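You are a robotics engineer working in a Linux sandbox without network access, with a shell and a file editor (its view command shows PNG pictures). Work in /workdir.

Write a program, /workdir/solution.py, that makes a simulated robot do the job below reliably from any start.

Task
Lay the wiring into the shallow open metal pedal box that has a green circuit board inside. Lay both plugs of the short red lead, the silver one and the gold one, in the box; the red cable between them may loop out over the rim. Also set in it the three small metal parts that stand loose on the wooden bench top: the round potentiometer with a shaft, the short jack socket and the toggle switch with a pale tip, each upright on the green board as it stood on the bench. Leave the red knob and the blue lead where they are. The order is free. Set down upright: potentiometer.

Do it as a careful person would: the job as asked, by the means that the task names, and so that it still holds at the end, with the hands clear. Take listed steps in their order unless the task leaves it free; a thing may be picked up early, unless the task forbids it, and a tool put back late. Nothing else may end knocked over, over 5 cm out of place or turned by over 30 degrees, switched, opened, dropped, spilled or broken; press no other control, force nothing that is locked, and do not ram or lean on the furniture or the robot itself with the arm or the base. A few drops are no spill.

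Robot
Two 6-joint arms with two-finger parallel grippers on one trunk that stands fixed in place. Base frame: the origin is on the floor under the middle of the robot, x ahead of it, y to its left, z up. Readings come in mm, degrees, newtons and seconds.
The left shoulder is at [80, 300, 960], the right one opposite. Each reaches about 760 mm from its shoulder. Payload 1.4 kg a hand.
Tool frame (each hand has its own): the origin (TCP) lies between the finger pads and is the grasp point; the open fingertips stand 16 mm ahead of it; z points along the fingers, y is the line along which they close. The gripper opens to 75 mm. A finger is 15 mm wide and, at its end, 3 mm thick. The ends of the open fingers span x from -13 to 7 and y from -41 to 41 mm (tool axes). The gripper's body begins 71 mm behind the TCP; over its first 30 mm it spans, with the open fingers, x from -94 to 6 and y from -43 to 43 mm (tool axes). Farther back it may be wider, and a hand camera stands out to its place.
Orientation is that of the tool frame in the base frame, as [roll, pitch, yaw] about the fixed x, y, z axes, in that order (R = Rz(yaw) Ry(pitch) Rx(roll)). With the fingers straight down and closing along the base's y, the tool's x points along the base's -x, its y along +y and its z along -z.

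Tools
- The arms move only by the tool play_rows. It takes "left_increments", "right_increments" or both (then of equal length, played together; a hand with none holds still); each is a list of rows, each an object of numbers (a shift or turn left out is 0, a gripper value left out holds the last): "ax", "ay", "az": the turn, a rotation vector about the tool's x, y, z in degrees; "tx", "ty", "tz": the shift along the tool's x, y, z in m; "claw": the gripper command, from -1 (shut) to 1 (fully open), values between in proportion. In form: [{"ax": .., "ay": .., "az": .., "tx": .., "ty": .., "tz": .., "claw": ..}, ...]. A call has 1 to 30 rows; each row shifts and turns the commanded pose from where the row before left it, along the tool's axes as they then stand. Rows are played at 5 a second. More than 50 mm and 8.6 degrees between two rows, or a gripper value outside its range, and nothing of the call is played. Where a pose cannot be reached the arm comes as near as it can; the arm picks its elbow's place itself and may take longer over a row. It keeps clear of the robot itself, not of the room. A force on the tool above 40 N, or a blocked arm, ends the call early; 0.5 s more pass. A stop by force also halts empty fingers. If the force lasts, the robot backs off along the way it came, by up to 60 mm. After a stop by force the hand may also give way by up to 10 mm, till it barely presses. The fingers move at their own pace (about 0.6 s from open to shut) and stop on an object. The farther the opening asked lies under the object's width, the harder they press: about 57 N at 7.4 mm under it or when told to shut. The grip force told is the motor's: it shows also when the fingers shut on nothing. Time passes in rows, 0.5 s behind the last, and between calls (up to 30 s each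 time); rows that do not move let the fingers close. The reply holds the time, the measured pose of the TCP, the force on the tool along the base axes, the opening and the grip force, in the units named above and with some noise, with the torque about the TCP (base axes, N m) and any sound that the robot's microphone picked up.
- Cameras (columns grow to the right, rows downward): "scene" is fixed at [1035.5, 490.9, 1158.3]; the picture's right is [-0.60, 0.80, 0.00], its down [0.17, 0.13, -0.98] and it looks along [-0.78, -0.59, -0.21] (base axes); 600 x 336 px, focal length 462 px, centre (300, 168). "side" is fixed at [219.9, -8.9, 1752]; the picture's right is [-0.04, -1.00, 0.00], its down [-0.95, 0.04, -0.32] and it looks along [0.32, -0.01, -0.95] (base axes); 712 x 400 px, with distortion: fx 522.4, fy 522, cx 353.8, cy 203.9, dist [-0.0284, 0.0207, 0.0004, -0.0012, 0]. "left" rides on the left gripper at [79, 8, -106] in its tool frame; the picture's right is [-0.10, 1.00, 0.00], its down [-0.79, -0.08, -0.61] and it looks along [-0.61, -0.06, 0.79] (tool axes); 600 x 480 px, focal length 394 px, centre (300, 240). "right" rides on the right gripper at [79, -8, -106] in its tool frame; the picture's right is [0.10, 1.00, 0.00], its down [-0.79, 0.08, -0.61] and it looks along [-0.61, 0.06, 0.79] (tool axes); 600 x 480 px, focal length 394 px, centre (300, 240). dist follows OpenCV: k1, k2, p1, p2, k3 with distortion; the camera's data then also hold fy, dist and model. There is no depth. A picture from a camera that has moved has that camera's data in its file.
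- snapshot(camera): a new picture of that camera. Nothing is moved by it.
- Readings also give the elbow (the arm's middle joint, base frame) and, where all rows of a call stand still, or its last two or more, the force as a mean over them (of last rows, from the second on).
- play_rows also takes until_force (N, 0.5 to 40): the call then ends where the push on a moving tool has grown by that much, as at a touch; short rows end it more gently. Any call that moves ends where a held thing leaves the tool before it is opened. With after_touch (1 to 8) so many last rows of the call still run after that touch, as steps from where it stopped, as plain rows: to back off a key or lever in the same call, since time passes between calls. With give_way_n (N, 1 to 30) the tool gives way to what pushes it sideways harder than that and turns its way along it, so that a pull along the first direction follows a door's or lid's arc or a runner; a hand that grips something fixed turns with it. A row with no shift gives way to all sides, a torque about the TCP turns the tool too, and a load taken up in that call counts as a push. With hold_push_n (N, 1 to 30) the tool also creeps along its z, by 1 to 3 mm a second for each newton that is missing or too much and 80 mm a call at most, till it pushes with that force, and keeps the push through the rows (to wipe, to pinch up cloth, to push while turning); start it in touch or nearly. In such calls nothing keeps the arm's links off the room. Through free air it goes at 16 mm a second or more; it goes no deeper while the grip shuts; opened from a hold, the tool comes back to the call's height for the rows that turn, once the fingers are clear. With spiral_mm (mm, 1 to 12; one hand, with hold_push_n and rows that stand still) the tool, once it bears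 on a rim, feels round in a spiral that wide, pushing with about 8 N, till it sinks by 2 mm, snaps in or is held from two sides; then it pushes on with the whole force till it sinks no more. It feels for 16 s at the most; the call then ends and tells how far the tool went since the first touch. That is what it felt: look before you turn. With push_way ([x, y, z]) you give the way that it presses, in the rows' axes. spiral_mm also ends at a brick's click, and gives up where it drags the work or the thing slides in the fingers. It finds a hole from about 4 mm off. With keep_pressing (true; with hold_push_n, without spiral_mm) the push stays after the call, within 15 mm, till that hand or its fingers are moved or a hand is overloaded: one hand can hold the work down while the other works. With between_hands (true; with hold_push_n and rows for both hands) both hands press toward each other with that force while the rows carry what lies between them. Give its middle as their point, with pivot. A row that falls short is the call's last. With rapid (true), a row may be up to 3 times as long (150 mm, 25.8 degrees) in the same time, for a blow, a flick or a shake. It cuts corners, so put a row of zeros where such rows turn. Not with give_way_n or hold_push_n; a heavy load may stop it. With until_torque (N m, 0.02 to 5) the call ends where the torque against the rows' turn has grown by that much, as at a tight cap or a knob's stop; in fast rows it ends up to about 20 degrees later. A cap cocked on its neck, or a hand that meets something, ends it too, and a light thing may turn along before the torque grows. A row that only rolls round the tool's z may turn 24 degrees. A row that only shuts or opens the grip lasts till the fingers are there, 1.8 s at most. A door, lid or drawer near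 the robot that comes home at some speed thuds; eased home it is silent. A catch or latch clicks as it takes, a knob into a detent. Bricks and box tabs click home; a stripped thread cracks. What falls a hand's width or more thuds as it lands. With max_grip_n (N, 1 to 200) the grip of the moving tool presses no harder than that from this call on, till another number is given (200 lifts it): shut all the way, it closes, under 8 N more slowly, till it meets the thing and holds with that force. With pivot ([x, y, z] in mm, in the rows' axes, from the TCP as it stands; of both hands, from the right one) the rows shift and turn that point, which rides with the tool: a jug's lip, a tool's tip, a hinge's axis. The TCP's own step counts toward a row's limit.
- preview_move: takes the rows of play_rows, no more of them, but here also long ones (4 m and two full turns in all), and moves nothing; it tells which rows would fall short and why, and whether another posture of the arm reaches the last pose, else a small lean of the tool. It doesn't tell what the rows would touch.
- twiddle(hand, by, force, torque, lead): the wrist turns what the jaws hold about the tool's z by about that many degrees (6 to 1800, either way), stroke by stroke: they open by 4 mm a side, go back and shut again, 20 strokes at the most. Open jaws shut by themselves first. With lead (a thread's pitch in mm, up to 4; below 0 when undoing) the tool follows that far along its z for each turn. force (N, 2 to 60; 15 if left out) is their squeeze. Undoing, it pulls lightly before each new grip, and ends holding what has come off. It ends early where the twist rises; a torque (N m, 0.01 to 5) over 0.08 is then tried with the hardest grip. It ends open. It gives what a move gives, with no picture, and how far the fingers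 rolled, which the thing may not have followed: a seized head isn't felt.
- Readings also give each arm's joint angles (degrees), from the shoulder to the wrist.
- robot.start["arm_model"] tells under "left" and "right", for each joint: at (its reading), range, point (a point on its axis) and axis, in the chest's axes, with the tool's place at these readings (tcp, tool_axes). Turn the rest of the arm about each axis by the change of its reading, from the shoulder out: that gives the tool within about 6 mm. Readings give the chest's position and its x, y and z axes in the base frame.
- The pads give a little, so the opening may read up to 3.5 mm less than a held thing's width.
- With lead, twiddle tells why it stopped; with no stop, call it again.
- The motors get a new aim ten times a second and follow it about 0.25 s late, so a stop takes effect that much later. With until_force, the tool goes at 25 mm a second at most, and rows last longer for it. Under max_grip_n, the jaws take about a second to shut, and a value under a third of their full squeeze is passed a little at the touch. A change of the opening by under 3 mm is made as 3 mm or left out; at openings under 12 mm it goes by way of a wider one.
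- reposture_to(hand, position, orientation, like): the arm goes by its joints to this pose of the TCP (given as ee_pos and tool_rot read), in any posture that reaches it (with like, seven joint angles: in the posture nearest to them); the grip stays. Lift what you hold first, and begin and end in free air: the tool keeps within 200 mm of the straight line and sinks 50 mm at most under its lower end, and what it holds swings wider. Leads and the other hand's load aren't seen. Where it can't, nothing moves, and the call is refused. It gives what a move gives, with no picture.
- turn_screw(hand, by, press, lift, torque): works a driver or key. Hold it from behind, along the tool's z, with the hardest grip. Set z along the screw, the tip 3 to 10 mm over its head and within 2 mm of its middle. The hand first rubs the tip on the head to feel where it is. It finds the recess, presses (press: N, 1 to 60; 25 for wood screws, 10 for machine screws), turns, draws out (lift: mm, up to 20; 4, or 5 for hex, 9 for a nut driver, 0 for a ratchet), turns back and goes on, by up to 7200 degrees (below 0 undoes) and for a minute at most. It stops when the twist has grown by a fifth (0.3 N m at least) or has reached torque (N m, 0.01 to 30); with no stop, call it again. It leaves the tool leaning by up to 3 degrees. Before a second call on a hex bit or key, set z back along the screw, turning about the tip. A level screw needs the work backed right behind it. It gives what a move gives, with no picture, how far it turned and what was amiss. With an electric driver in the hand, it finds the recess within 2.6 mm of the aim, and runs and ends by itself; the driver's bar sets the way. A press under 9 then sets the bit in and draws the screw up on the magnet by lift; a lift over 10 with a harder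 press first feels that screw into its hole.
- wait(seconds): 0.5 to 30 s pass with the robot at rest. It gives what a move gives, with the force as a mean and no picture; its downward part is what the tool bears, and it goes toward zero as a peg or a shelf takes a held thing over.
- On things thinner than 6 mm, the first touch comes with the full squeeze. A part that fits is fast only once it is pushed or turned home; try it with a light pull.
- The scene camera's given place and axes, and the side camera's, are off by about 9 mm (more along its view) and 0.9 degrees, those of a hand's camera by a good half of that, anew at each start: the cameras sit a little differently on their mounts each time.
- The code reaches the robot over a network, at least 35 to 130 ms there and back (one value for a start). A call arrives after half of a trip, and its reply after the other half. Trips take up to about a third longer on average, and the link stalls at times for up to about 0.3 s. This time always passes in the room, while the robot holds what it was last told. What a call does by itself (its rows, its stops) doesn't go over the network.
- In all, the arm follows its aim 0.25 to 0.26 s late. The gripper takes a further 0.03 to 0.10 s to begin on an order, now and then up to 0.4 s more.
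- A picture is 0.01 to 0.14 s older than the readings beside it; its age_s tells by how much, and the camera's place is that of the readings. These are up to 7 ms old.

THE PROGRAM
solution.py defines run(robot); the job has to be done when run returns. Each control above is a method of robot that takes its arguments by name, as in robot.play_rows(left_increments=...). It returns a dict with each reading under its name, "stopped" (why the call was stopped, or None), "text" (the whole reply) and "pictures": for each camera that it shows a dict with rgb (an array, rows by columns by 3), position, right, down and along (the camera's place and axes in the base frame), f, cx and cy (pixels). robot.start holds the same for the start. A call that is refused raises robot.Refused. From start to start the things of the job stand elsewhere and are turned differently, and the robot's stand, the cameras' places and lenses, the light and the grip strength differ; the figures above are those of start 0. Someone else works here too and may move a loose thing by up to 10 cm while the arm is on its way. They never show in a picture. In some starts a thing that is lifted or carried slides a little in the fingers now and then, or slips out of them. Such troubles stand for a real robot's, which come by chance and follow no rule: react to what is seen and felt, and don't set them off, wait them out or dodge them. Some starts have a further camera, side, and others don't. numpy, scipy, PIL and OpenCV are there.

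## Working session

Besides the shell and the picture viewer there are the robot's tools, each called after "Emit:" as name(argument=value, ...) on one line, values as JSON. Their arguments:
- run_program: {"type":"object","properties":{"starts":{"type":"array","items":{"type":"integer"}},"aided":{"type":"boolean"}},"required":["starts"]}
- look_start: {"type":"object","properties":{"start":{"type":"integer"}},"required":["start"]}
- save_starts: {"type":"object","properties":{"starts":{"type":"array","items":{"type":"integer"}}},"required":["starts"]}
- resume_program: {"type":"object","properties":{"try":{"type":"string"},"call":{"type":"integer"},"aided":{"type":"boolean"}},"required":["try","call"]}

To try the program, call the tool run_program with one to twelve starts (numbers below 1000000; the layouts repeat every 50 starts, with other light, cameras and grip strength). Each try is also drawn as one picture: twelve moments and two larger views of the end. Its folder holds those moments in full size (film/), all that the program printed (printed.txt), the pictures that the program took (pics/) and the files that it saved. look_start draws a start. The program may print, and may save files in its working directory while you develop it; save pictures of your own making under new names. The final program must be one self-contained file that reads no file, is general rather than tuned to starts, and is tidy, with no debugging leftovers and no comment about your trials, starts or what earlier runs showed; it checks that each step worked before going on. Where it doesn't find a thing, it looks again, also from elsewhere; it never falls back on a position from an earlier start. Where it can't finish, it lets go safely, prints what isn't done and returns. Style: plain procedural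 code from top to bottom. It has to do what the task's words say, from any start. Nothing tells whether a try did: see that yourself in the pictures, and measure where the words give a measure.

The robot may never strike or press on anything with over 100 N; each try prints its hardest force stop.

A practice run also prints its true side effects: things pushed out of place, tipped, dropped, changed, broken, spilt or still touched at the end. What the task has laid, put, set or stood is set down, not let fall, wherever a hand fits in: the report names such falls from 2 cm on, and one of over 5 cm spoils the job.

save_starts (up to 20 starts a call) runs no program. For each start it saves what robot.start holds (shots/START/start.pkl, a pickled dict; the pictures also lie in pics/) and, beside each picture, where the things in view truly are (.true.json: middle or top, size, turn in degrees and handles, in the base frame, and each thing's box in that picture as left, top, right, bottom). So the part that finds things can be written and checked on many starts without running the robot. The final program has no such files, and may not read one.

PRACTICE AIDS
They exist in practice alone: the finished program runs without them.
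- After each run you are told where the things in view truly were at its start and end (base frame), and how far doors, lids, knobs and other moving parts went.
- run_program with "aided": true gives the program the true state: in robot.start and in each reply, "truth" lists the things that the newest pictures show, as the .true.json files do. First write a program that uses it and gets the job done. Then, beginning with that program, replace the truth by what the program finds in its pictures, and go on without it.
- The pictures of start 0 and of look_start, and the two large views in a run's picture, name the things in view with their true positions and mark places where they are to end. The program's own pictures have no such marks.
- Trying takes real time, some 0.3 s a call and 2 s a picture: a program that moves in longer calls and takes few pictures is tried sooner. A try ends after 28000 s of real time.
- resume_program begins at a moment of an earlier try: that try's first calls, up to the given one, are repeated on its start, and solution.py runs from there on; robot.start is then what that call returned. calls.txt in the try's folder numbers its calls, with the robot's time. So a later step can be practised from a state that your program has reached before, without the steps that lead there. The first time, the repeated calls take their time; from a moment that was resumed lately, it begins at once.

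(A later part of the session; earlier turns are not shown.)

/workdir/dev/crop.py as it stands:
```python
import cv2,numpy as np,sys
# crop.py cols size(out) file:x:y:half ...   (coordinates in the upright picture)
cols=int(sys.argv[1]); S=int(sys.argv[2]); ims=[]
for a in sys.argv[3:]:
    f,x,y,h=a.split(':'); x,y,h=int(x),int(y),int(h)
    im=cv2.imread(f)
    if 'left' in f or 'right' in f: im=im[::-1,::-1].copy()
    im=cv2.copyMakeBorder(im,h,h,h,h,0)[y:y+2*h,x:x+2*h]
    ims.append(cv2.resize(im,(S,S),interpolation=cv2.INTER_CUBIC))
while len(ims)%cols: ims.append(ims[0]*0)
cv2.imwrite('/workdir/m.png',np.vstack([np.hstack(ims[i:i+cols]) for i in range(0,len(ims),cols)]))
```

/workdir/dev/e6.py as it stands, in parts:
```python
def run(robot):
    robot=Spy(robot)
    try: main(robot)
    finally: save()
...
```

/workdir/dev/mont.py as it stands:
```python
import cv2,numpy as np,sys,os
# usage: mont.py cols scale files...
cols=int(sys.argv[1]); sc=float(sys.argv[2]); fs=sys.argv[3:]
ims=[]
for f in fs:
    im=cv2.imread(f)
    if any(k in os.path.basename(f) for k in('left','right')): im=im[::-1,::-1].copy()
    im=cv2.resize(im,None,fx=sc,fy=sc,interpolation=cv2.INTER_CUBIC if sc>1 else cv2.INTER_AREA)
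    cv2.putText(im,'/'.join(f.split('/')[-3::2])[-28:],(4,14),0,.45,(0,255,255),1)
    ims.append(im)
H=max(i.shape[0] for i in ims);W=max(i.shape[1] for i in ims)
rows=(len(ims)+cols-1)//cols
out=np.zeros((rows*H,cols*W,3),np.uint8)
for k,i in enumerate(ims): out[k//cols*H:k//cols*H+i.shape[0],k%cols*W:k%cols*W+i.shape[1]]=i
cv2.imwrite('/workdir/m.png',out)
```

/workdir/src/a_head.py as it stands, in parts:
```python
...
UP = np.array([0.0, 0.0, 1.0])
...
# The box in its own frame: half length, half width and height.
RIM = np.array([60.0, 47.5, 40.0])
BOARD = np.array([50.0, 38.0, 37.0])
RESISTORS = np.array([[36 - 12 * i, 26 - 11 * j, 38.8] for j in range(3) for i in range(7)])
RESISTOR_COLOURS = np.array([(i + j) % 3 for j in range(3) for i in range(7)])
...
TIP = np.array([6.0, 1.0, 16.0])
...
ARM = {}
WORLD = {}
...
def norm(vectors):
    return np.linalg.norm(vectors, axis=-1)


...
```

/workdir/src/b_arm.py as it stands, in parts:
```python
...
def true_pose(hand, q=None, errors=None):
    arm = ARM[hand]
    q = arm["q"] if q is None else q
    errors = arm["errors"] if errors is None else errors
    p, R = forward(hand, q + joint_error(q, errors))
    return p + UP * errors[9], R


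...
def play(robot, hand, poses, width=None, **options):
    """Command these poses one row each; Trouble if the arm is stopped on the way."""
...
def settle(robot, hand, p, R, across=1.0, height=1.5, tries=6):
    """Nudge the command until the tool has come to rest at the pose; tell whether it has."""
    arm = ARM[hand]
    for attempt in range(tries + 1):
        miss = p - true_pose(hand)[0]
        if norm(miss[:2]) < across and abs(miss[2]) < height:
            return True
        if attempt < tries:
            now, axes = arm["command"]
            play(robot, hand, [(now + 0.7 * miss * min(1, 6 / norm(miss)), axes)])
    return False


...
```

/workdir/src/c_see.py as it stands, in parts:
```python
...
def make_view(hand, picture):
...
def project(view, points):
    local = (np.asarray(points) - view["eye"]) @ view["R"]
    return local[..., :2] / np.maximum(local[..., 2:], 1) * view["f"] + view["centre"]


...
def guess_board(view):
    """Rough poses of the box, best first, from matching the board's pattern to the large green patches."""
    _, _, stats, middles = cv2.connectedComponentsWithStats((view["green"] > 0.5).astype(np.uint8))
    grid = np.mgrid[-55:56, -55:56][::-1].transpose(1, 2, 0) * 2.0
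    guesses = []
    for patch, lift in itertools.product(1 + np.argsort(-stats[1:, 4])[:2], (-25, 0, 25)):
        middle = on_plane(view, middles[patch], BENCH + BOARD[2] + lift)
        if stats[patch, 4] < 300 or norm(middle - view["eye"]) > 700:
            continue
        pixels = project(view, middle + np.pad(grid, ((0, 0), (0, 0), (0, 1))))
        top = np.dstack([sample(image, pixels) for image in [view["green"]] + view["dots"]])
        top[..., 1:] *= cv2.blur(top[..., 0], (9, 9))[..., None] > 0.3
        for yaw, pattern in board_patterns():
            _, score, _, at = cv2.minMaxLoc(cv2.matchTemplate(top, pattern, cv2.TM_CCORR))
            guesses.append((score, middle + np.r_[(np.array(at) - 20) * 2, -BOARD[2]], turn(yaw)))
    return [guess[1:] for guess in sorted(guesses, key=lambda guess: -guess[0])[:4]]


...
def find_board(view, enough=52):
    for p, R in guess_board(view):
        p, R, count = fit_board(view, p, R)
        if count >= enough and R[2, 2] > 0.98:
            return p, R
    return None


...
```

Emit:
run_program(starts=[0], aided=true)

```text
start 0: the program ran to its end; ended at 157 s after 134 calls; force stops 0; side effects: none; picture: runs/009_start0/film.png
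truly, at the start (base frame, mm): red lead silver plug middle [513.0, -185.0, 867.0], turned -90.0 degrees; open pedal chassis middle [583.0, -31.0, 880.0], turned -3.0 degrees; red lead gold plug middle [513.0, -245.0, 867.0], turned 90.0 degrees; potentiometer middle [492.0, 122.0, 875.0], turned 36.0 degrees; spare jack middle [530.0, 184.0, 868.0], turned 136.0 degrees; spare toggle middle [610.0, 49.0, 880.0], turned -130.0 degrees; blue lead silver plug middle [513.0, -325.0, 867.0], turned -90.0 degrees; spare knob middle [520.0, 230.0, 867.0], turned 90.0 degrees; blue lead gold plug middle [513.0, -385.0, 867.0], turned 90.0 degrees; blue lead middle [625.0, -349.0, 864.0]; red lead middle [625.0, -209.0, 864.0]; rechargeable battery middle [550.0, -505.0, 889.0], turned -90.0 degrees; rechargeable battery middle [550.0, -535.0, 889.0], turned -90.0 degrees; battery holder middle [550.0, -550.0, 871.0], turned -90.0 degrees; rechargeable battery middle [550.0, -565.0, 889.0], turned -90.0 degrees; rechargeable battery middle [550.0, -595.0, 889.0], turned -90.0 degrees
truly, at the end (base frame, mm): red lead silver plug middle [513.0, -185.0, 867.0], turned -90.0 degrees; open pedal chassis middle [583.0, -31.0, 880.0], turned -3.0 degrees; red lead gold plug middle [513.0, -245.0, 867.0], turned 90.0 degrees; potentiometer middle [492.0, 122.0, 875.0], turned 36.0 degrees; spare jack middle [530.0, 184.0, 868.0], turned 136.0 degrees; spare toggle middle [610.0, 49.0, 880.0], turned -130.0 degrees; blue lead gold plug middle [513.0, -385.0, 867.0], turned 90.0 degrees; blue lead silver plug middle [513.0, -325.0, 867.0], turned -90.0 degrees; spare knob middle [520.0, 230.0, 867.0], turned 90.0 degrees; rechargeable battery middle [550.0, -505.0, 889.0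], turned -90.0 degrees; rechargeable battery middle [550.0, -535.0, 889.0], turned -90.0 degrees; battery holder middle [550.0, -550.0, 871.0], turned -90.0 degrees; rechargeable battery middle [550.0, -565.0, 889.0], turned -90.0 degrees; blue lead middle [625.0, -349.0, 864.0]; rechargeable battery middle [550.0, -595.0, 889.0], turned -90.0 degrees; red lead middle [625.0, -209.0, 864.0]
truly, parts that move: tuner power switch turns from -12 (shut) to 12 (open) degrees: -12 at the start, -12 to -12 on the way, -12 at the end; guitar sixth string slides from 0 (shut) to 3 (open) mm: -0 at the start, -0 to -0 on the way, -0 at the end
```

```bash
cd /workdir && cat runs/009_start0/notes.txt; ls runs/009_start0/pics | tail -32 | grep png
```

```text
right [-0.   0.2 -0.4  2.4 -2.1 -0.2  0.2  0.1  0.3  6.5  0.3  0.2  0. ] [-3.2  0.   5.9] 5 1.3119956687401668 [579.7 -37.3 860. ] -3.3849151613951878
left [-0.5  0.1 -0.   1.6  0.7 -3.3  0.6  0.5  0.6  6.4 -0.2  0.3  0.1] [-1.1  5.7  1.2] 5 1.3236230925048176 [578.8 -34.3 860. ] -3.019322940366504
calibrated at 25
tilt 30 20 slack 51.33275616626102
0 tip [-0.8 -0.6 17.5] cmd-read [ 0.1 -0.6 -7.6] F [0.5 1.  1.4] None cam [444.9 322.3  86.2]
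1 tip [ 0.3 -1.  14.4] cmd-read [-1.  -0.2 -7.6] F [0.3 0.7 1.8] None cam [446.  321.9  83.2]
2 tip [-0.1 -1.  12. ] cmd-read [-0.6 -0.2 -8.2] F [-0.3 -0.6  0.9] None cam [445.7 321.9  80.8]
3 tip [-0.2 -1.1 10.4] cmd-read [-0.5 -0.1 -9.6] F [1.6 0.9 4.3] None cam [445.5 321.8  79. ]
4 tip [-0.1 -1.1 10.1] cmd-read [ -0.6  -0.1 -12.3] F [2.1 0.4 5.9] None cam [445.6 321.8  78.7]
5 tip [-0.1 -0.8  9.9] cmd-read [ -0.6  -0.4 -15.1] F [1.5 1.3 7.2] None cam [445.6 322.1  78.5]
6 tip [-0.2 -1.2  9.8] cmd-read [ -0.4  -0.  -18. ] F [0.7 0.4 7.8] None cam [445.3 321.7  78.2]
7 tip [-0.3 -0.8  9.6] cmd-read [ -0.3  -0.4 -20.8] F [ 2.5 -0.3  8.4] None cam [445.1 322.1  77.8]
8 tip [-0.2 -1.2  9.4] cmd-read [ -0.4  -0.  -23.6] F [ 1.1  0.4 11. ] None cam [445.1 321.7  77.3]
9 tip [ 0.1 -1.   9.1] cmd-read [ -0.7  -0.2 -26.3] F [ 1.3  0.2 11. ] None cam [445.4 321.8  77. ]
10 tip [ 0.1 -1.   9. ] cmd-read [ -0.6  -0.2 -29.2] F [-1.4  0.1 10.9] None cam [445.1 322.   76.3]
11 tip [ 0.2 -0.7  8.7] cmd-read [ -0.6  -0.5 -31.9] F [-2.1  0.3 12.3] None cam [445.  322.3  75.7]
tilt 37 20 slack 52.79537928745391
0 tip [-0.3  0.4 16.7] cmd-read [-1.2 -0.4 -6.2] F [-0.1  0.8  1.1] None cam [437.9 322.6  69.3]
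1 tip [ 0.6  0.1 13.5] cmd-read [-2.  -0.1 -6. ] F [0.1 0.3 0.8] None cam [438.6 322.5  65.9]
2 tip [ 0.  -0.3 11.1] cmd-read [-1.4  0.3 -6.6] F [-1.1  1.1  3.2] None cam [438.1 322.1  63.5]
3 tip [ 0.1 -0.5 10.8] cmd-read [-1.5  0.5 -9.3] F [0.2 0.8 4.1] None cam [438.2 321.9  63.2]
4 tip [ 0.1 -0.6 10.6] cmd-read [ -1.5   0.6 -12.1] F [-0.5  1.5  5.4] None cam [438.2 321.8  63. ]
5 tip [ 0.2 -0.5 10.3] cmd-read [ -1.5   0.5 -14.8] F [ 0.3 -0.1  8.2] None cam [438.1 321.9  62.2]
6 tip [ 0.2 -0.2 10.1] cmd-read [ -1.5   0.2 -17.6] F [0.1 0.3 8.5] None cam [438.  322.2  61.8]
7 tip [ 0.2  0.  10. ] cmd-read [ -1.5   0.  -20.5] F [0.6 0.3 9.2] None cam [438.  322.1  61.7]
8 tip [ 0.3 -0.   9.8] cmd-read [ -1.5   0.  -23.3] F [-0.9  1.  10.6] None cam [437.9 322.3  61. ]
9 tip [ 0.3 -0.   9.6] cmd-read [ -1.4   0.  -26.1] F [-1.6  0.2 11.8] None cam [437.7 322.3  60.4]
10 tip [ 0.3 -0.   9.4] cmd-read [ -1.4   0.  -28.9] F [-2.4 -0.3 12.7] None cam [437.6 322.3  59.9]
11 tip [0.5 0.2 9.4] cmd-read [ -1.6  -0.2 -31.9] F [-3.5  0.3 14.6] None cam [437.8 322.5  59.7]
tilt 44 20 slack 48.753491886349366
0 tip [-0.7 -0.6 18.5] cmd-read [ 1.4  1.  -3. ] F [-3.8  0.8  0.8] None cam [432.1 320.9  54.7]
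1 tip [-1.  -0.7 15.2] cmd-read [ 1.6  1.1 -2.8] F [-3.1  0.2  0.8] None cam [432.  321.   52.2]
2 tip [ 0.2 -0.5 12.9] cmd-read [ 0.5  0.9 -3.5] F [-1.4  1.3  1.6] None cam [433.1 321.   49.7]
3 tip [ 1.6 -0.5 12.8] cmd-read [-0.8  0.9 -6.4] F [ 0.3 -0.3  1.7] None cam [434.3 321.   48.9]
4 tip [ 2.2 -0.6 11.2] cmd-read [-1.4  1.  -7.8] F [0.1 0.4 2.9] None cam [434.9 320.9  47.3]
5 tip [ 2.3 -0.7 10.9] cmd-read [ -1.5   1.1 -10.5] F [0.  0.7 5.2] None cam [435.  320.8  46.7]
6 tip [ 2.4 -0.7 10.7] cmd-read [ -1.6   1.1 -13.3] F [-1.6  0.4  6. ] None cam [435.1 320.7  46.3]
7 tip [ 2.4 -0.5 10.6] cmd-read [ -1.6   0.9 -16.2] F [-1.9  0.9  8.6] None cam [435.1 320.9  46.2]
8 tip [ 2.5 -0.2 10.4] cmd-read [ -1.6   0.6 -19. ] F [-2.9  0.6  9.3] None cam [435.  321.2  45.7]
9 tip [ 2.6 -0.3 10.1] cmd-read [ -1.6   0.7 -21.7] F [-4.   0.  10.9] None cam [435.  321.3  45. ]
10 tip [ 2.5 -0.4  9.8] cmd-read [ -1.5   0.8 -24.4] F [-5.1  0.3 11.5] None cam [434.9 321.   44.4]
11 tip [ 2.6 -0.7  9.6] cmd-read [ -1.5   1.1 -27.1] F [-6.4  1.4 13.7] None cam [434.8 320.7  43.7]
tilt 44 45 slack 48.753491886349366
0 tip [ 1.4  0.3 19.3] cmd-read [-2.   3.1 -3.8] F [-1.4 -0.6  1.2] None cam [434.3 321.9  56.3]
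1 tip [ 1.6 -0.2 18.3] cmd-read [-2.2  3.6 -5.8] F [0.7 0.1 2. ] None cam [434.5 321.4  55.1]
2 tip [ 0.8  0.2 15.9] cmd-read [-1.4  3.2 -6.4] F [ 0.  -0.9  2.2] None cam [433.7 321.8  52.7]
3 tip [ 0.2  0.4 12.4] cmd-read [-0.7  3.  -5.9] F [ 0.6 -0.3  1.6] None cam [433.1 322.   49.2]
4 tip [ 0.3  0.1 11.4] cmd-read [-0.8  3.3 -7.9] F [ 0.1 -0.6  2.5] None cam [433.2 321.7  48.2]
5 tip [ 0.3  0.1 11.2] cmd-read [ -0.8   3.3 -10.7] F [-1.4 -0.8  4.3] None cam [433.2 321.7  48. ]
6 tip [ 0.4  0.  10.9] cmd-read [ -0.9   3.4 -13.4] F [-2.9  0.2  6.3] None cam [433.3 321.7  47.4]
7 tip [ 0.7  0.7 10.3] cmd-read [ -1.1   2.6 -15.8] F [-7.6 -1.2  7.6] None cam [433.4 323.3  46.8]
8 tip [ 0.6 -0.1 10.2] cmd-read [ -1.    3.4 -18.7] F [-3.7 -0.6 10.1] None cam [433.3 322.5  46.4]
9 tip [0.7 0.3 9.9] cmd-read [ -1.1   3.  -21.4] F [-5.8  0.2 12.3] None cam [433.4 322.9  46.1]
10 tip [0.6 0.3 9.8] cmd-read [ -1.    3.  -24.3] F [-5.1 -1.  12.5] None cam [433.3 322.9  45.8]
11 tip [0.9 0.1 9.4] cmd-read [ -1.2   3.2 -26.9] F [-6.9 -0.1 15. ] None cam [433.4 322.6  44.9]
tilt 50 20 slack 42.52685534075289
0 tip [-0.   0.1 18. ] cmd-read [ 0.7  2.4 -3.6] F [-2.9 -0.5  1.4] None cam [430.  321.5  41.1]
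1 tip [-0.4  0.2 15.6] cmd-read [ 1.   2.3 -4.2] F [-0.9 -0.2  1.4] None cam [429.7 321.6  39.2]
2 tip [ 1.3 -0.1 14.9] cmd-read [-0.6  2.6 -6.5] F [0.6 0.1 1.5] None cam [431.3 321.3  37.8]
3 tip [ 2.  -0.  11.8] cmd-read [-1.2  2.5 -6.4] F [-2.4  0.1  2.6] None cam [431.9 321.4  34.4]
4 tip [ 3.  -0.4 11.6] cmd-read [-2.1  2.8 -9.2] F [-0.5 -0.5  3.8] None cam [432.8 321.2  33.5]
5 tip [ 3.5  0.1 11.3] cmd-read [ -2.5   2.4 -11.9] F [-2.2 -0.9  4.2] None cam [433.2 321.4  32.7]
6 tip [ 4.6  0.1 11.1] cmd-read [ -3.5   2.3 -14.7] F [-2.1 -0.4  4. ] None cam [434.2 321.7  31.6]
7 tip [ 5.2  0.4 10.9] cmd-read [ -4.    2.  -17.5] F [-2.   0.5  6.2] None cam [434.7 321.9  30.9]
8 tip [ 6.2  0.6 10.7] cmd-read [ -4.9   1.8 -20.2] F [-7.4 -1.5  7.5] None cam [435.6 322.1  30.1]
9 tip [ 7.   0.6 10.6] cmd-read [ -5.5   1.8 -23.1] F [-3.7 -0.5  8. ] None cam [436.2 322.2  28.8]
10 tip [ 7.8 -0.1 10.3] cmd-read [ -6.3   2.5 -25.8] F [-4.2  0.5  9.4] None cam [437.  321.7  28. ]
11 tip [ 9.  -0.  10.1] cmd-read [ -7.3   2.4 -28.6] F [-6.3 -0.1 10.1] None cam [438.  321.8  26.8]
032_left.png
042_left.png
052_left.png
053_scene.png
064_left.png
075_left.png
076_scene.png
091_left.png
101_left.png
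102_scene.png
118_left.png
128_left.png
129_scene.png
142_left.png
152_left.png
153_scene.png
```

```bash
cd /workdir && R=runs/009_start0/pics; python3 dev/mont.py 2 1 $R/042_left.png $R/052_left.png $R/128_left.png $R/152_left.png $R/053_scene.png $R/153_scene.png
```

```text
(no output)
```

View /workdir/m.png

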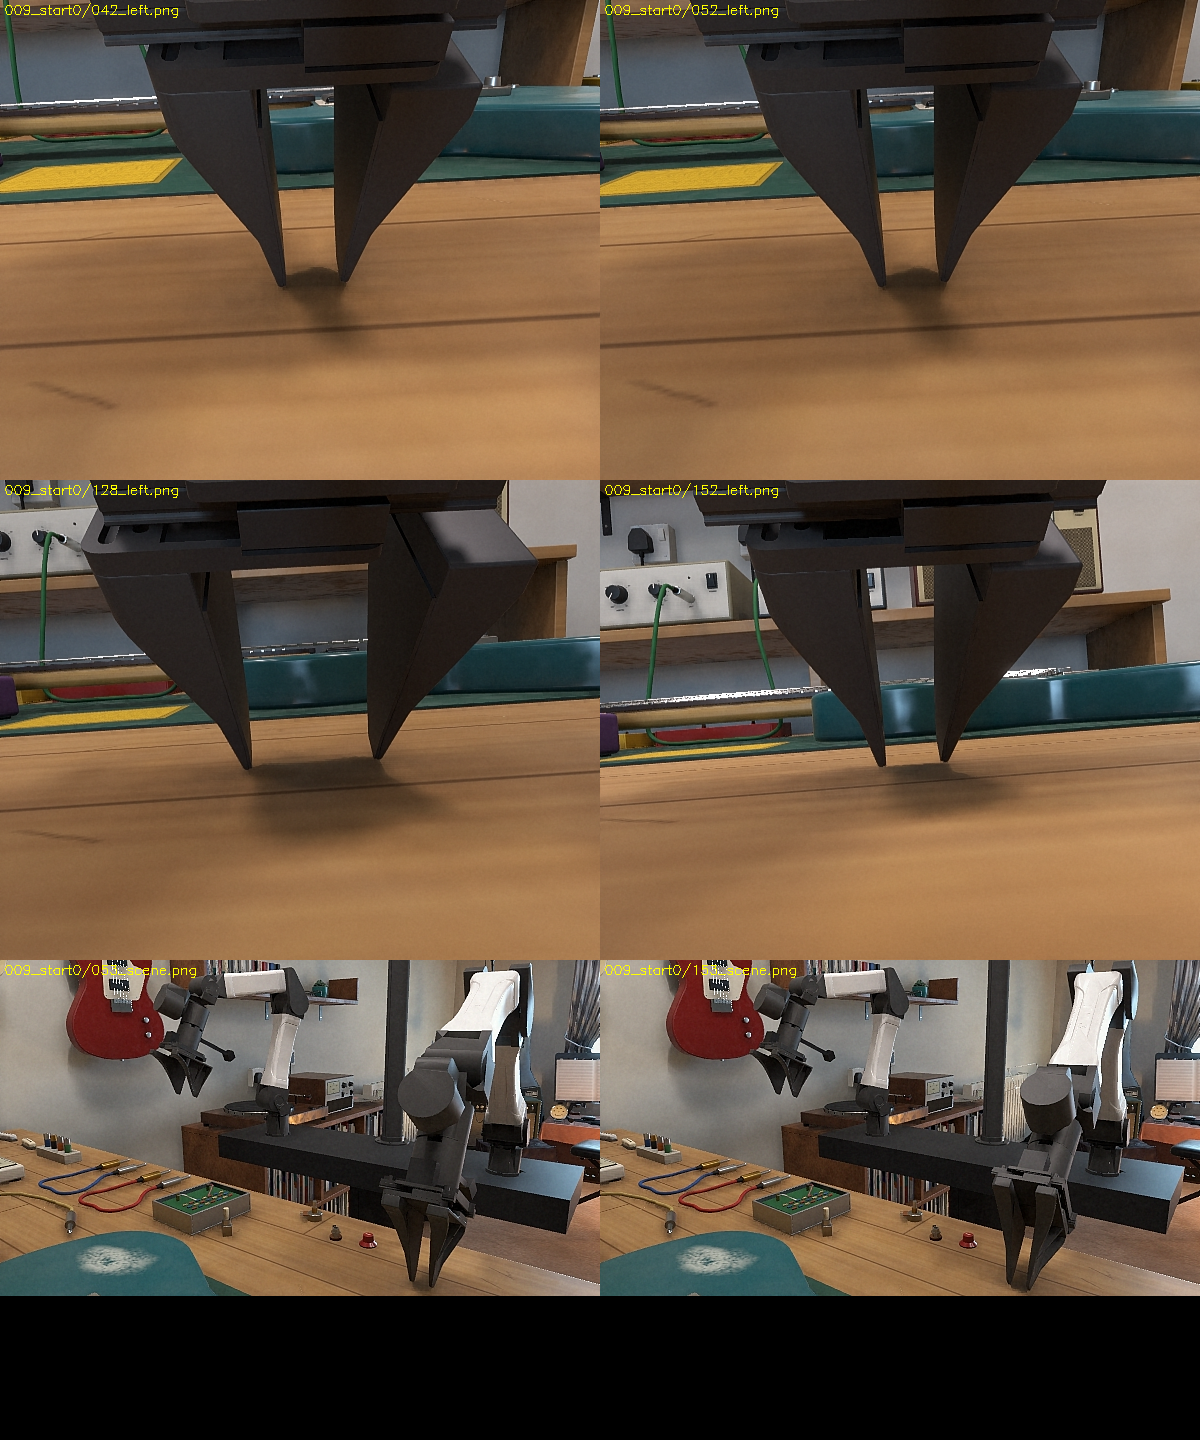

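```bash
cd /workdir && cat > dev/off.py <<'E'
# offline helpers: load the source and logs
import pickle,sys,cv2,numpy as np,glob,os
os.chdir('/workdir')
G=globals()
for f in sorted(glob.glob('src/[a-x]_*.py')): exec(compile(open(f).read(),f,'exec'),G)
np.set_printoptions(precision=1,suppress=True,linewidth=200)
def load(run): return pickle.load(open(glob.glob('runs/%s*/log.pkl'%run)[0] if not run.endswith('.pkl') else run,'rb'))
def view_of(e,final=None):
    h=e['h']; ARM[h]=dict(e['arm'])
    if final is not None:
        last=[x for x in final if x['h']==h][-1]['arm']; ARM[h]['errors']=last['errors']; ARM[h]['mount']=last['mount']
    pats=WORLD.get('patterns'); WORLD.clear(); WORLD.update((final[-1] if final else e)['world'])
    if pats: WORLD['patterns']=pats
    pic=dict(e['pic']); pic['rgb']=cv2.imdecode(pic['png'],1)
    v=make_view(h,pic); v['raw']=pic['rgb']; return v
def crop(v,centre,half,size=600,draw=None):
    """upright crop around a world point with polylines"""
    c=project(v,centre); s=size/(2*half)
    M=np.array([[-s,0,size/2+s*c[0]],[0,-s,size/2+s*c[1]]])
    im=cv2.warpAffine(v['raw'],M,(size,size),flags=cv2.INTER_CUBIC)[...,::-1].copy()
    for pts,col in draw or []:
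        px=project(v,np.asarray(pts,float))@M[:,:2].T+M[:,2]
        if len(px)==1: cv2.circle(im,tuple(np.round(px[0]).astype(int)),2,col,-1)
        else: cv2.polylines(im,[np.round(px*16).astype(np.int32)],False,col,1,cv2.LINE_AA,4)
    return im
def sheet(ims,cols,name='m.png'):
    ims=list(ims)
    while len(ims)%cols: ims.append(ims[0]*0)
    cv2.imwrite('/workdir/'+name,np.vstack([np.hstack(ims[i:i+cols]) for i in range(0,len(ims),cols)]))
def label(im,t,row=0):
    cv2.putText(im,t,(4,14+14*row),0,.42,(0,255,255),1); return im
def rect(p,R,hx,hy,z): return [p+R@[a*hx,b*hy,z] for a,b in((1,1),(1,-1),(-1,-1),(-1,1),(1,1))]
E
cat > dev/t1.py <<'E'
exec(open('/workdir/dev/off.py').read())
L=load('009'); ims=[]
for i in (4,9):
    v=view_of(L[i],L); p,R=find_board(v)
    ims.append(crop(v,p+UP*30,135,750,[(rect(p,R,60,47.5,40),(0,255,255)),(rect(p,R,60,47.5,0),(0,0,255)),(rect(p,R,60,47.5,10),(255,0,0)),(rect(p,R,50,38,37),(255,0,255))]))
sheet(ims,2)
E
python3 dev/t1.py
```

```text
(no output)
```

View /workdir/m.png

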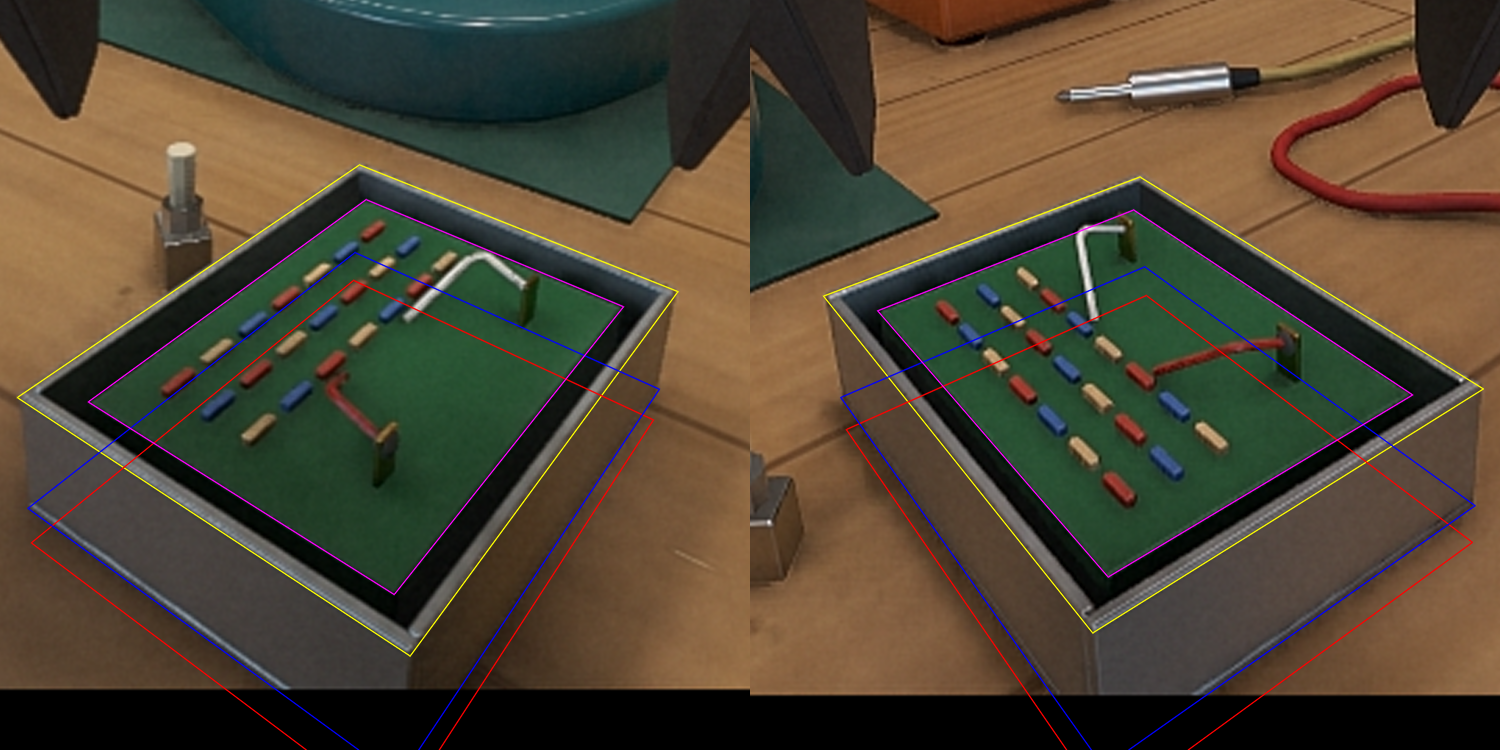

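```bash
cd /workdir && sed -i 's/RIM = np.array(\[60.0, 47.5, 40.0\])/RIM = np.array([60.0, 47.5, 30.0])/; s/BOARD = np.array(\[50.0, 38.0, 37.0\])/BOARD = np.array([50.0, 38.0, 27.0])/; s/26 - 11 \* j, 38.8\]/26 - 11 * j, 28.8]/' src/a_head.py && sed -i 's/\[37+g\]/[27+g]/; s/UP\*37/UP*27/' dev/e5.py && python3 - <<'E'
import re
s=open('/workdir/src/b_arm.py').read()
s=s.replace("""            now, axes = arm["command"]
            play(""","""            now, axes = arm["command"]
            if norm(now - arm["read"][0]) > 14:
                break
            play(""")
open('/workdir/src/b_arm.py','w').write(s)
E
cat src/a_head.py src/b_arm.py src/c_see.py dev/hooks.py dev/e5.py > solution.py
```

```text
(no output)
```

Emit:
run_program(starts=[0], aided=true)

```text
start 0: the program ran to its end; ended at 156 s after 110 calls; force stops 0; side effects: spare jack tipped; picture: runs/010_start0/film.png
truly, at the start (base frame, mm): red lead silver plug middle [513.0, -185.0, 867.0], turned -90.0 degrees; open pedal chassis middle [583.0, -31.0, 880.0], turned -3.0 degrees; red lead gold plug middle [513.0, -245.0, 867.0], turned 90.0 degrees; potentiometer middle [492.0, 122.0, 875.0], turned 36.0 degrees; spare jack middle [530.0, 184.0, 868.0], turned 136.0 degrees; spare toggle middle [610.0, 49.0, 880.0], turned -130.0 degrees; blue lead silver plug middle [513.0, -325.0, 867.0], turned -90.0 degrees; spare knob middle [520.0, 230.0, 867.0], turned 90.0 degrees; blue lead gold plug middle [513.0, -385.0, 867.0], turned 90.0 degrees; blue lead middle [625.0, -349.0, 864.0]; red lead middle [625.0, -209.0, 864.0]; rechargeable battery middle [550.0, -505.0, 889.0], turned -90.0 degrees; rechargeable battery middle [550.0, -535.0, 889.0], turned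 -90.0 degrees; battery holder middle [550.0, -550.0, 871.0], turned -90.0 degrees; rechargeable battery middle [550.0, -565.0, 889.0], turned -90.0 degrees; rechargeable battery middle [550.0, -595.0, 889.0], turned -90.0 degrees
truly, at the end (base frame, mm): red lead silver plug middle [513.0, -185.0, 867.0], turned -90.0 degrees; open pedal chassis middle [583.0, -31.0, 880.0], turned -3.0 degrees; red lead gold plug middle [513.0, -245.0, 867.0], turned 90.0 degrees; potentiometer middle [571.0, -11.0, 903.0], turned 30.0 degrees; spare jack middle [553.0, -65.0, 894.0], turned -119.0 degrees; spare toggle middle [549.0, -4.0, 908.0], turned -143.0 degrees; blue lead gold plug middle [513.0, -385.0, 867.0], turned 90.0 degrees; blue lead silver plug middle [513.0, -325.0, 867.0], turned -90.0 degrees; spare knob middle [520.0, 230.0, 867.0], turned 90.0 degrees; rechargeable battery middle [550.0, -505.0, 889.0], turned -90.0 degrees; rechargeable battery middle [550.0, -535.0, 889.0], turned -90.0 degrees; battery holder middle [550.0, -550.0, 871.0], turned -90.0 degrees; rechargeable battery middle [550.0, -565.0, 889.0], turned -90.0 degrees; blue lead middle [625.0, -349.0, 864.0]; rechargeable battery middle [550.0, -595.0, 889.0], turned -90.0 degrees; red lead middle [625.0, -209.0, 864.0]
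truly, parts that move: tuner power switch turns from -12 (shut) to 12 (open) degrees: -12 at the start, -12 to -12 on the way, -12 at the end
```

```bash
cd /workdir && cat runs/010_start0/notes.txt | cut -c1-260; R=runs/010_start0/pics; fs=$(ls $R/*left.png | tail -25 | head -8); python3 dev/crop.py 4 400 $(for f in $fs; do echo $f:310:290:110; done)
```

```text
right [ 0.  -0.2  0.2  1.5 -2.1 -0.3  0.2  0.2  0.4  2.1  0.4  0.2 -0. ] [-3.2  0.   6. ] 5 1.1440686143870002 [581.7 -36.6 860. ] -3.4895351727956387
left [-0.3 -0.2  0.4  0.9  0.5 -3.6 -0.   0.4  0.5  1.7 -0.3  0.1  0.1] [-0.9  5.6  0.8] 5 1.1719696195227889 [580.9 -34.6 860. ] -3.1924501723266117
spare jack [528.7 180.6 868. ]
glide miss [-0.8  0.7 -0.5]
settled True [-0.   0.1 -0.1] 43
width 8.2
width 8.2
slack 32.76989128232032
glide miss [ 2.5 -2.7 14.3]
settled False [ 2.5 -2.7 14.3] 52
result (array([-28.2, -35.5,  34. ]), {'name': 'spare jack', 'centre': [553.0, -65.0, 894.0], 'size': [18.0, 17.0, 16.0], 'yaw': -120.0, 'tilt': 115, 'foot_top_z': [880.0, 908.0]})
potentiometer [490.5 118.7 875. ]
glide miss [-3.2  0.4 -3.6]
settled True [ 0.1 -0.6 -1.2] 64
width 4.1
width 4.1
slack 29.44339840520511
glide miss [-1.3  1.5  2. ]
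settled True [-0.8  0.5  0.5] 75
result (array([-13. ,  19.3,  43. ]), {'name': 'potentiometer', 'centre': [571.0, -11.0, 903.0], 'size': [24.0, 24.0, 30.0], 'yaw': 30.0, 'tilt': 0, 'foot_top_z': [888.0, 918.0]})
spare toggle [608.2  45.3 880. ]
glide miss [-1.  -0.2  1.9]
settled True [0.4 0.  1.3] 87
width 6.2
width 6.5
slack 41.57913126165674
glide miss [-0.9  0.7  2. ]
settled False [ 3.5 -1.4  1.8] 101
result (array([-35.4,  25.2,  48. ]), {'name': 'spare toggle', 'centre': [549.0, -4.0, 908.0], 'size': [18.0, 14.0, 40.0], 'yaw': -143.0, 'tilt': 0, 'foot_top_z': [888.0, 928.0]})
result (array([-28.2, -35.5,  34. ]), {'name': 'spare jack', 'centre': [553.0, -65.0, 894.0], 'size': [18.0, 17.0, 16.0], 'yaw': -119.0, 'tilt': 115, 'foot_top_z': [880.0, 908.0]})
result (array([-13. ,  19.3,  43. ]), {'name': 'potentiometer', 'centre': [571.0, -11.0, 903.0], 'size': [24.0, 24.0, 30.0], 'yaw': 30.0, 'tilt': 0, 'foot_top_z': [888.0, 918.0]})
result (array([-35.4,  25.2,  48. ]), {'name': 'spare toggle', 'centre': [549.0, -4.0, 908.0], 'size': [18.0, 14.0, 40.0], 'yaw': -143.0, 'tilt': 0, 'foot_top_z': [888.0, 928.0]})
```

View /workdir/m.png

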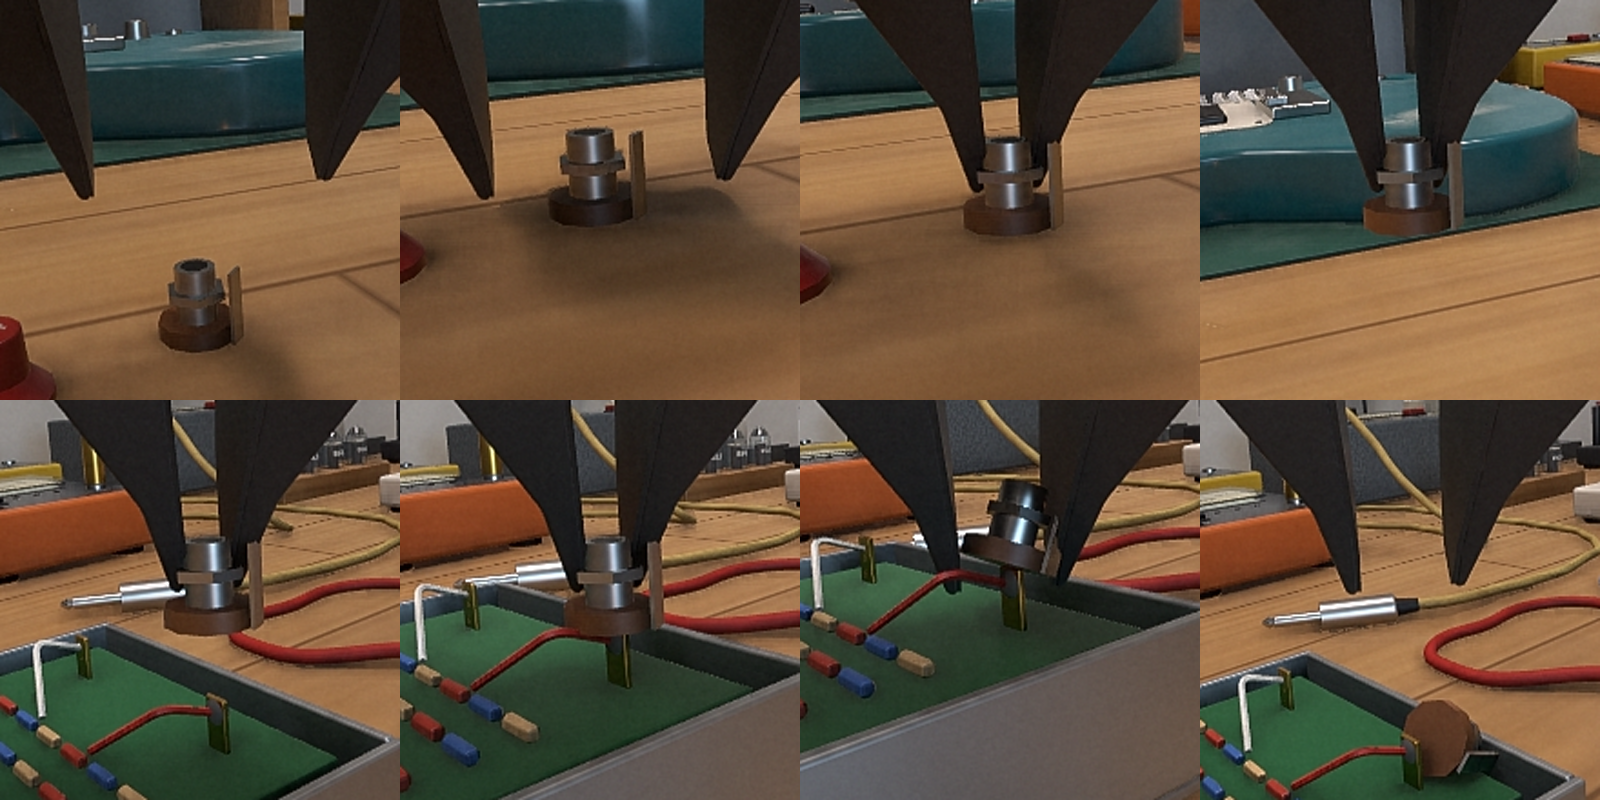

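```bash
cd /workdir && R=runs/010_start0/pics; fs=$(ls $R/*left.png | tail -17 | head -16); python3 dev/crop.py 4 400 $(for f in $fs; do echo $f:310:280:110; done)
```

```text
(no output)
```

View /workdir/m.png

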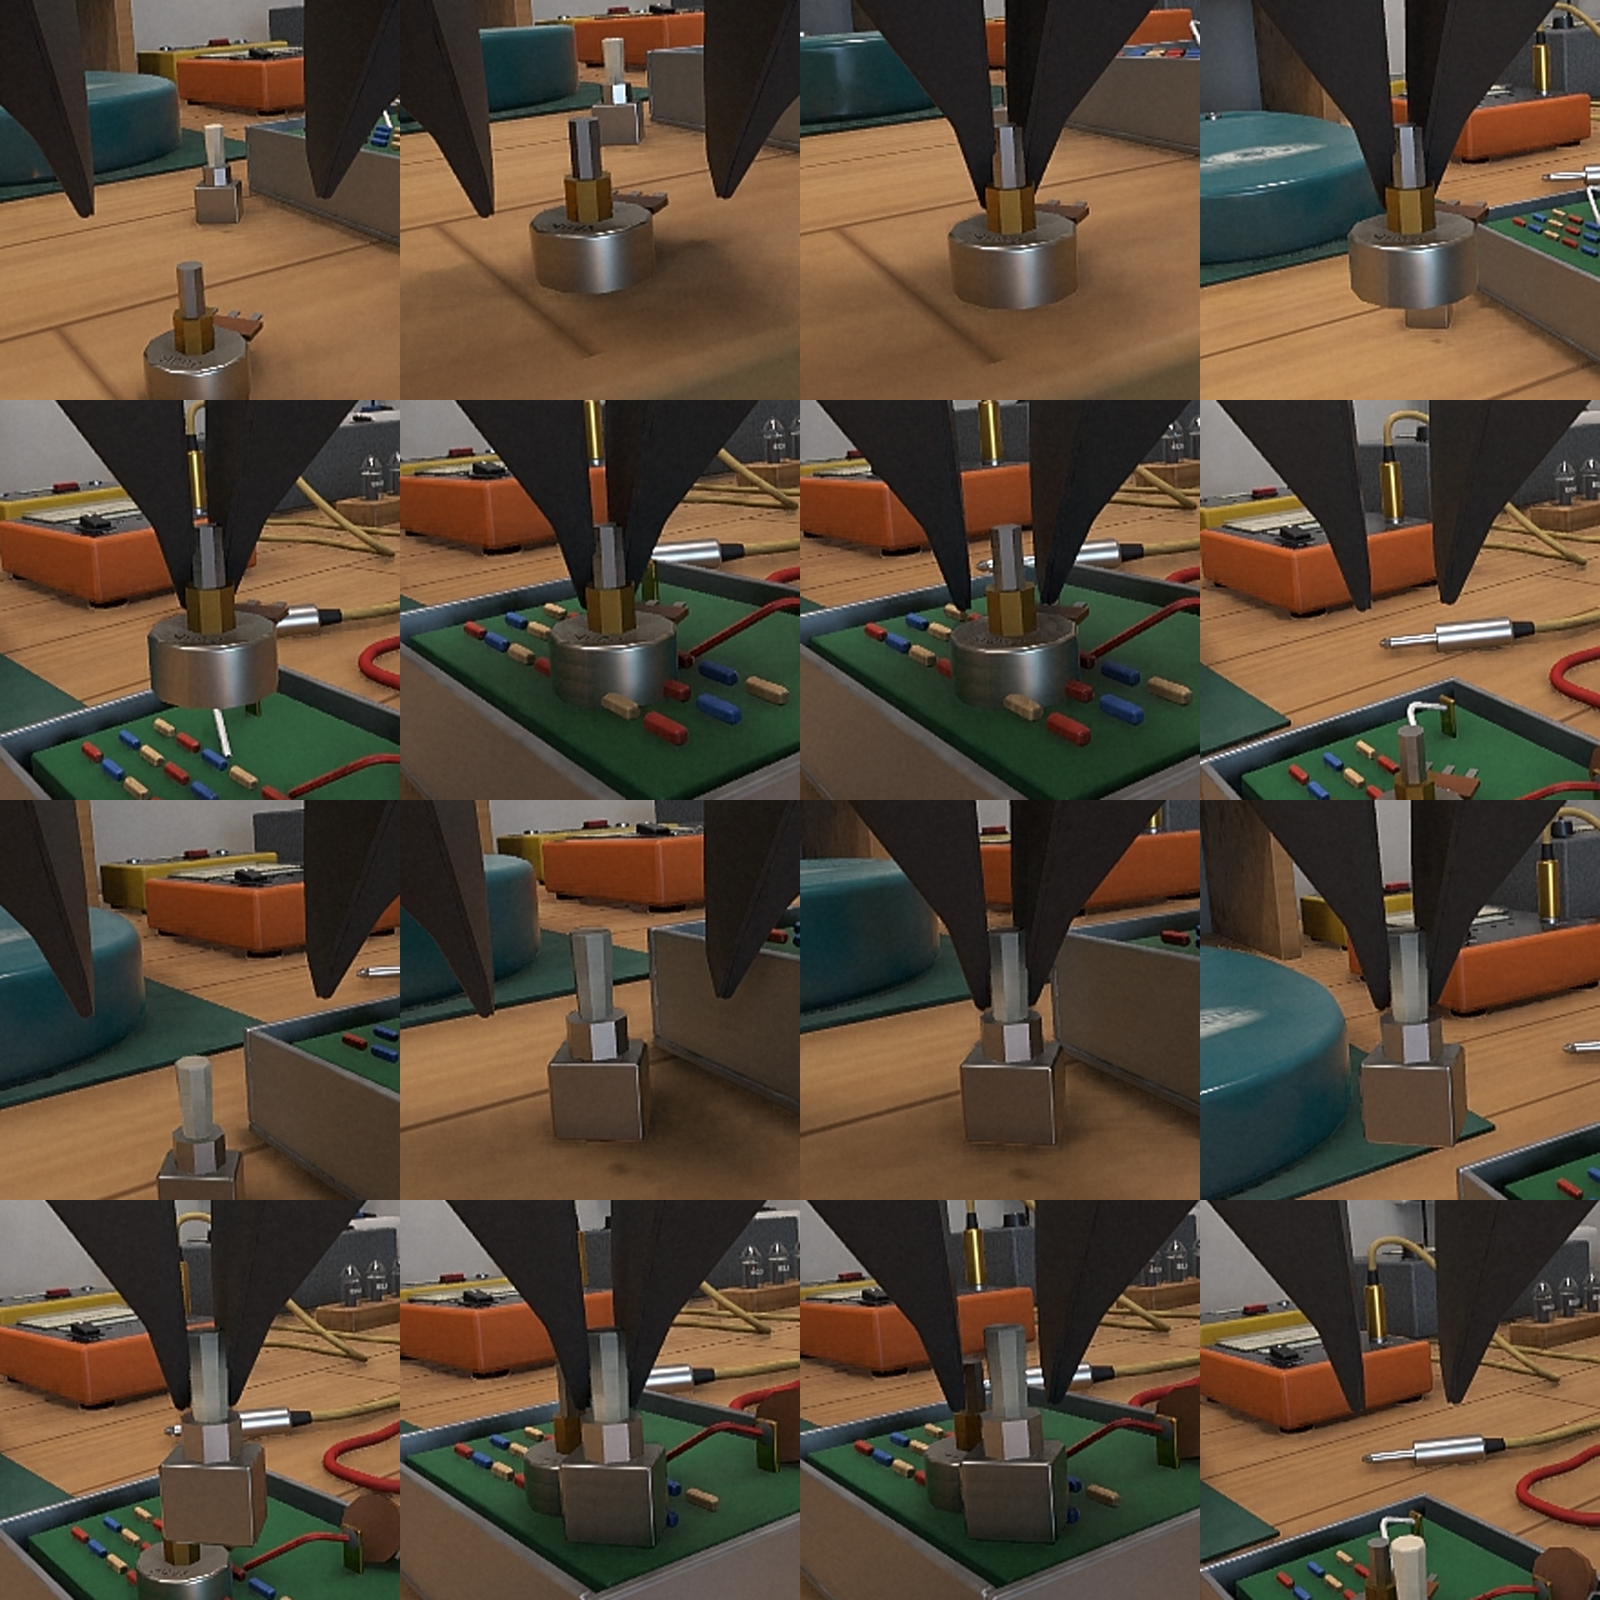

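```bash
cd /workdir && cat > dev/t2.py <<'E'
exec(open('/workdir/dev/off.py').read())
L=load(sys.argv[1])
def tru(e,name):
    T={t['name']:t for t in e['truth']}
    return T.get(name)
for e in L:
    if not e['tag'] or e['tag']=='survey': continue
    v=view_of(e); t=tru(e,e['tag'])
    p,R=true_pose(v['hand'],v['q']); tip=p+R@(TIP*[1,0,1])
    if t: print(e['n'],e['tag'],'tip',tip,'tilt %.1f'%np.degrees(np.arccos(-R[2,2])),'roll %.1f'%np.degrees(np.arcsin(R[2,1])),'w',v['width'],t['centre'],t['yaw'],t['tilt'],'tool',R.T@(np.array(t['centre'])-p))
E
python3 dev/t2.py 010
```

```text
41 spare jack tip [512.3 184.4 896.2] tilt 43.8 roll -0.1 w 45.1 [530.0, 184.0, 868.0] 136.0 0 tool [13.1  4.  48.3]
44 spare jack tip [529.  180.6 863.3] tilt 43.8 roll -0.1 w 45.1 [530.0, 184.0, 868.0] 136.0 0 tool [ 2.6  3.6 12.7]
46 spare jack tip [531.8 180.1 865.2] tilt 44.5 roll 0.2 w 8.2 [530.0, 182.0, 869.0] 137.0 2 tool [ 4.9  1.4 11.8]
48 spare jack tip [522.2 184.  941.4] tilt 43.4 roll 0.0 w 8.2 [519.0, 185.0, 945.0] 137.0 3 tool [ 5.9  0.2 11.1]
51 spare jack tip [541.5 -49.3 926.8] tilt 44.0 roll -0.2 w 8.2 [542.0, -43.0, 929.0] 116.0 3 tool [ 6.8  5.4 12.1]
53 spare jack tip [552.9 -58.  905. ] tilt 45.9 roll -0.2 w 8.2 [553.0, -51.0, 908.0] 115.0 1 tool [ 6.6  5.8 11. ]
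56 spare jack tip [551.2 -56.9 894.9] tilt 44.7 roll -0.2 w 18.0 [554.0, -55.0, 908.0] 111.0 24 tool [-4.   3.2  7.4]
58 spare jack tip [533.8 -43.8 942.1] tilt 43.6 roll -0.2 w 18.0 [553.0, -65.0, 894.0] -120.0 115 tool [18.9 -5.8 70.1]
62 potentiometer tip [474.8 124.5 905.8] tilt 43.9 roll 0.1 w 45.1 [492.0, 122.0, 875.0] 36.0 0 tool [15.2  4.3 49.9]
65 potentiometer tip [490.7 117.6 871. ] tilt 43.7 roll 0.1 w 45.1 [492.0, 122.0, 875.0] 36.0 0 tool [ 3.6  4.6 12.7]
67 potentiometer tip [491.5 117.5 871.8] tilt 43.8 roll -0.1 w 4.1 [486.0, 121.0, 875.0] 37.0 1 tool [8.4 1.1 9.2]
69 potentiometer tip [482.8 120.7 950.2] tilt 43.3 roll -0.1 w 4.1 [476.0, 126.0, 953.0] 37.0 1 tool [10.1  2.2  8.2]
72 potentiometer tip [568.  -14.6 936.1] tilt 44.0 roll 0.0 w 4.1 [563.0, -6.0, 939.0] 29.0 1 tool [10.3  4.7  7.9]
76 potentiometer tip [576.4 -19.3 900.2] tilt 44.0 roll 0.0 w 4.1 [571.0, -12.0, 903.0] 30.0 1 tool [10.1  3.4  8.2]
79 potentiometer tip [577.1 -18.9 900.3] tilt 44.1 roll 0.2 w 14.2 [572.0, -11.0, 903.0] 30.0 0 tool [10.2  4.1  8.2]
81 potentiometer tip [559.7  -7.7 949.9] tilt 43.5 roll 0.2 w 14.2 [571.0, -11.0, 903.0] 30.0 0 tool [30.1  3.  57.9]
85 spare toggle tip [592.9  52.6 916.1] tilt 43.7 roll -0.1 w 45.1 [610.0, 49.0, 880.0] -130.0 0 tool [18.6  3.9 53.9]
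88 spare toggle tip [609.   45.  883.7] tilt 43.9 roll -0.1 w 45.1 [610.0, 49.0, 880.0] -130.0 0 tool [ 9.1  4.  18.2]
90 spare toggle tip [610.8  44.1 883.6] tilt 44.4 roll -0.0 w 6.2 [608.0, 47.0, 880.0] -133.0 1 tool [11.2  1.4 16. ]
92 spare toggle tip [601.2  47.3 956.4] tilt 43.3 roll -0.0 w 6.5 [598.0, 52.0, 952.0] -135.0 1 tool [12.6  3.  15.8]
95 spare toggle tip [538.7  -2.6 945.6] tilt 43.9 roll -0.2 w 6.5 [537.0, 3.0, 942.0] -142.0 1 tool [11.7  3.9 15.5]
102 spare toggle tip [551.7  -9.8 911.2] tilt 45.3 roll 0.0 w 6.5 [550.0, -5.0, 908.0] -143.0 1 tool [11.1  3.2 15.4]
105 spare toggle tip [551.3  -9.7 910.7] tilt 45.2 roll 0.2 w 16.6 [550.0, -5.0, 908.0] -143.0 0 tool [10.4  3.3 15.3]
107 spare toggle tip [531.2   2.5 965.3] tilt 43.7 roll -0.0 w 16.6 [549.0, -4.0, 908.0] -143.0 0 tool [32.2  4.  70.2]
109 spare toggle tip [527.7  -1.2 972.2] tilt 33.3 roll -0.1 w 0.0 [549.0, -4.0, 908.0] -143.0 0 tool [25.   9.2 80.4]
```

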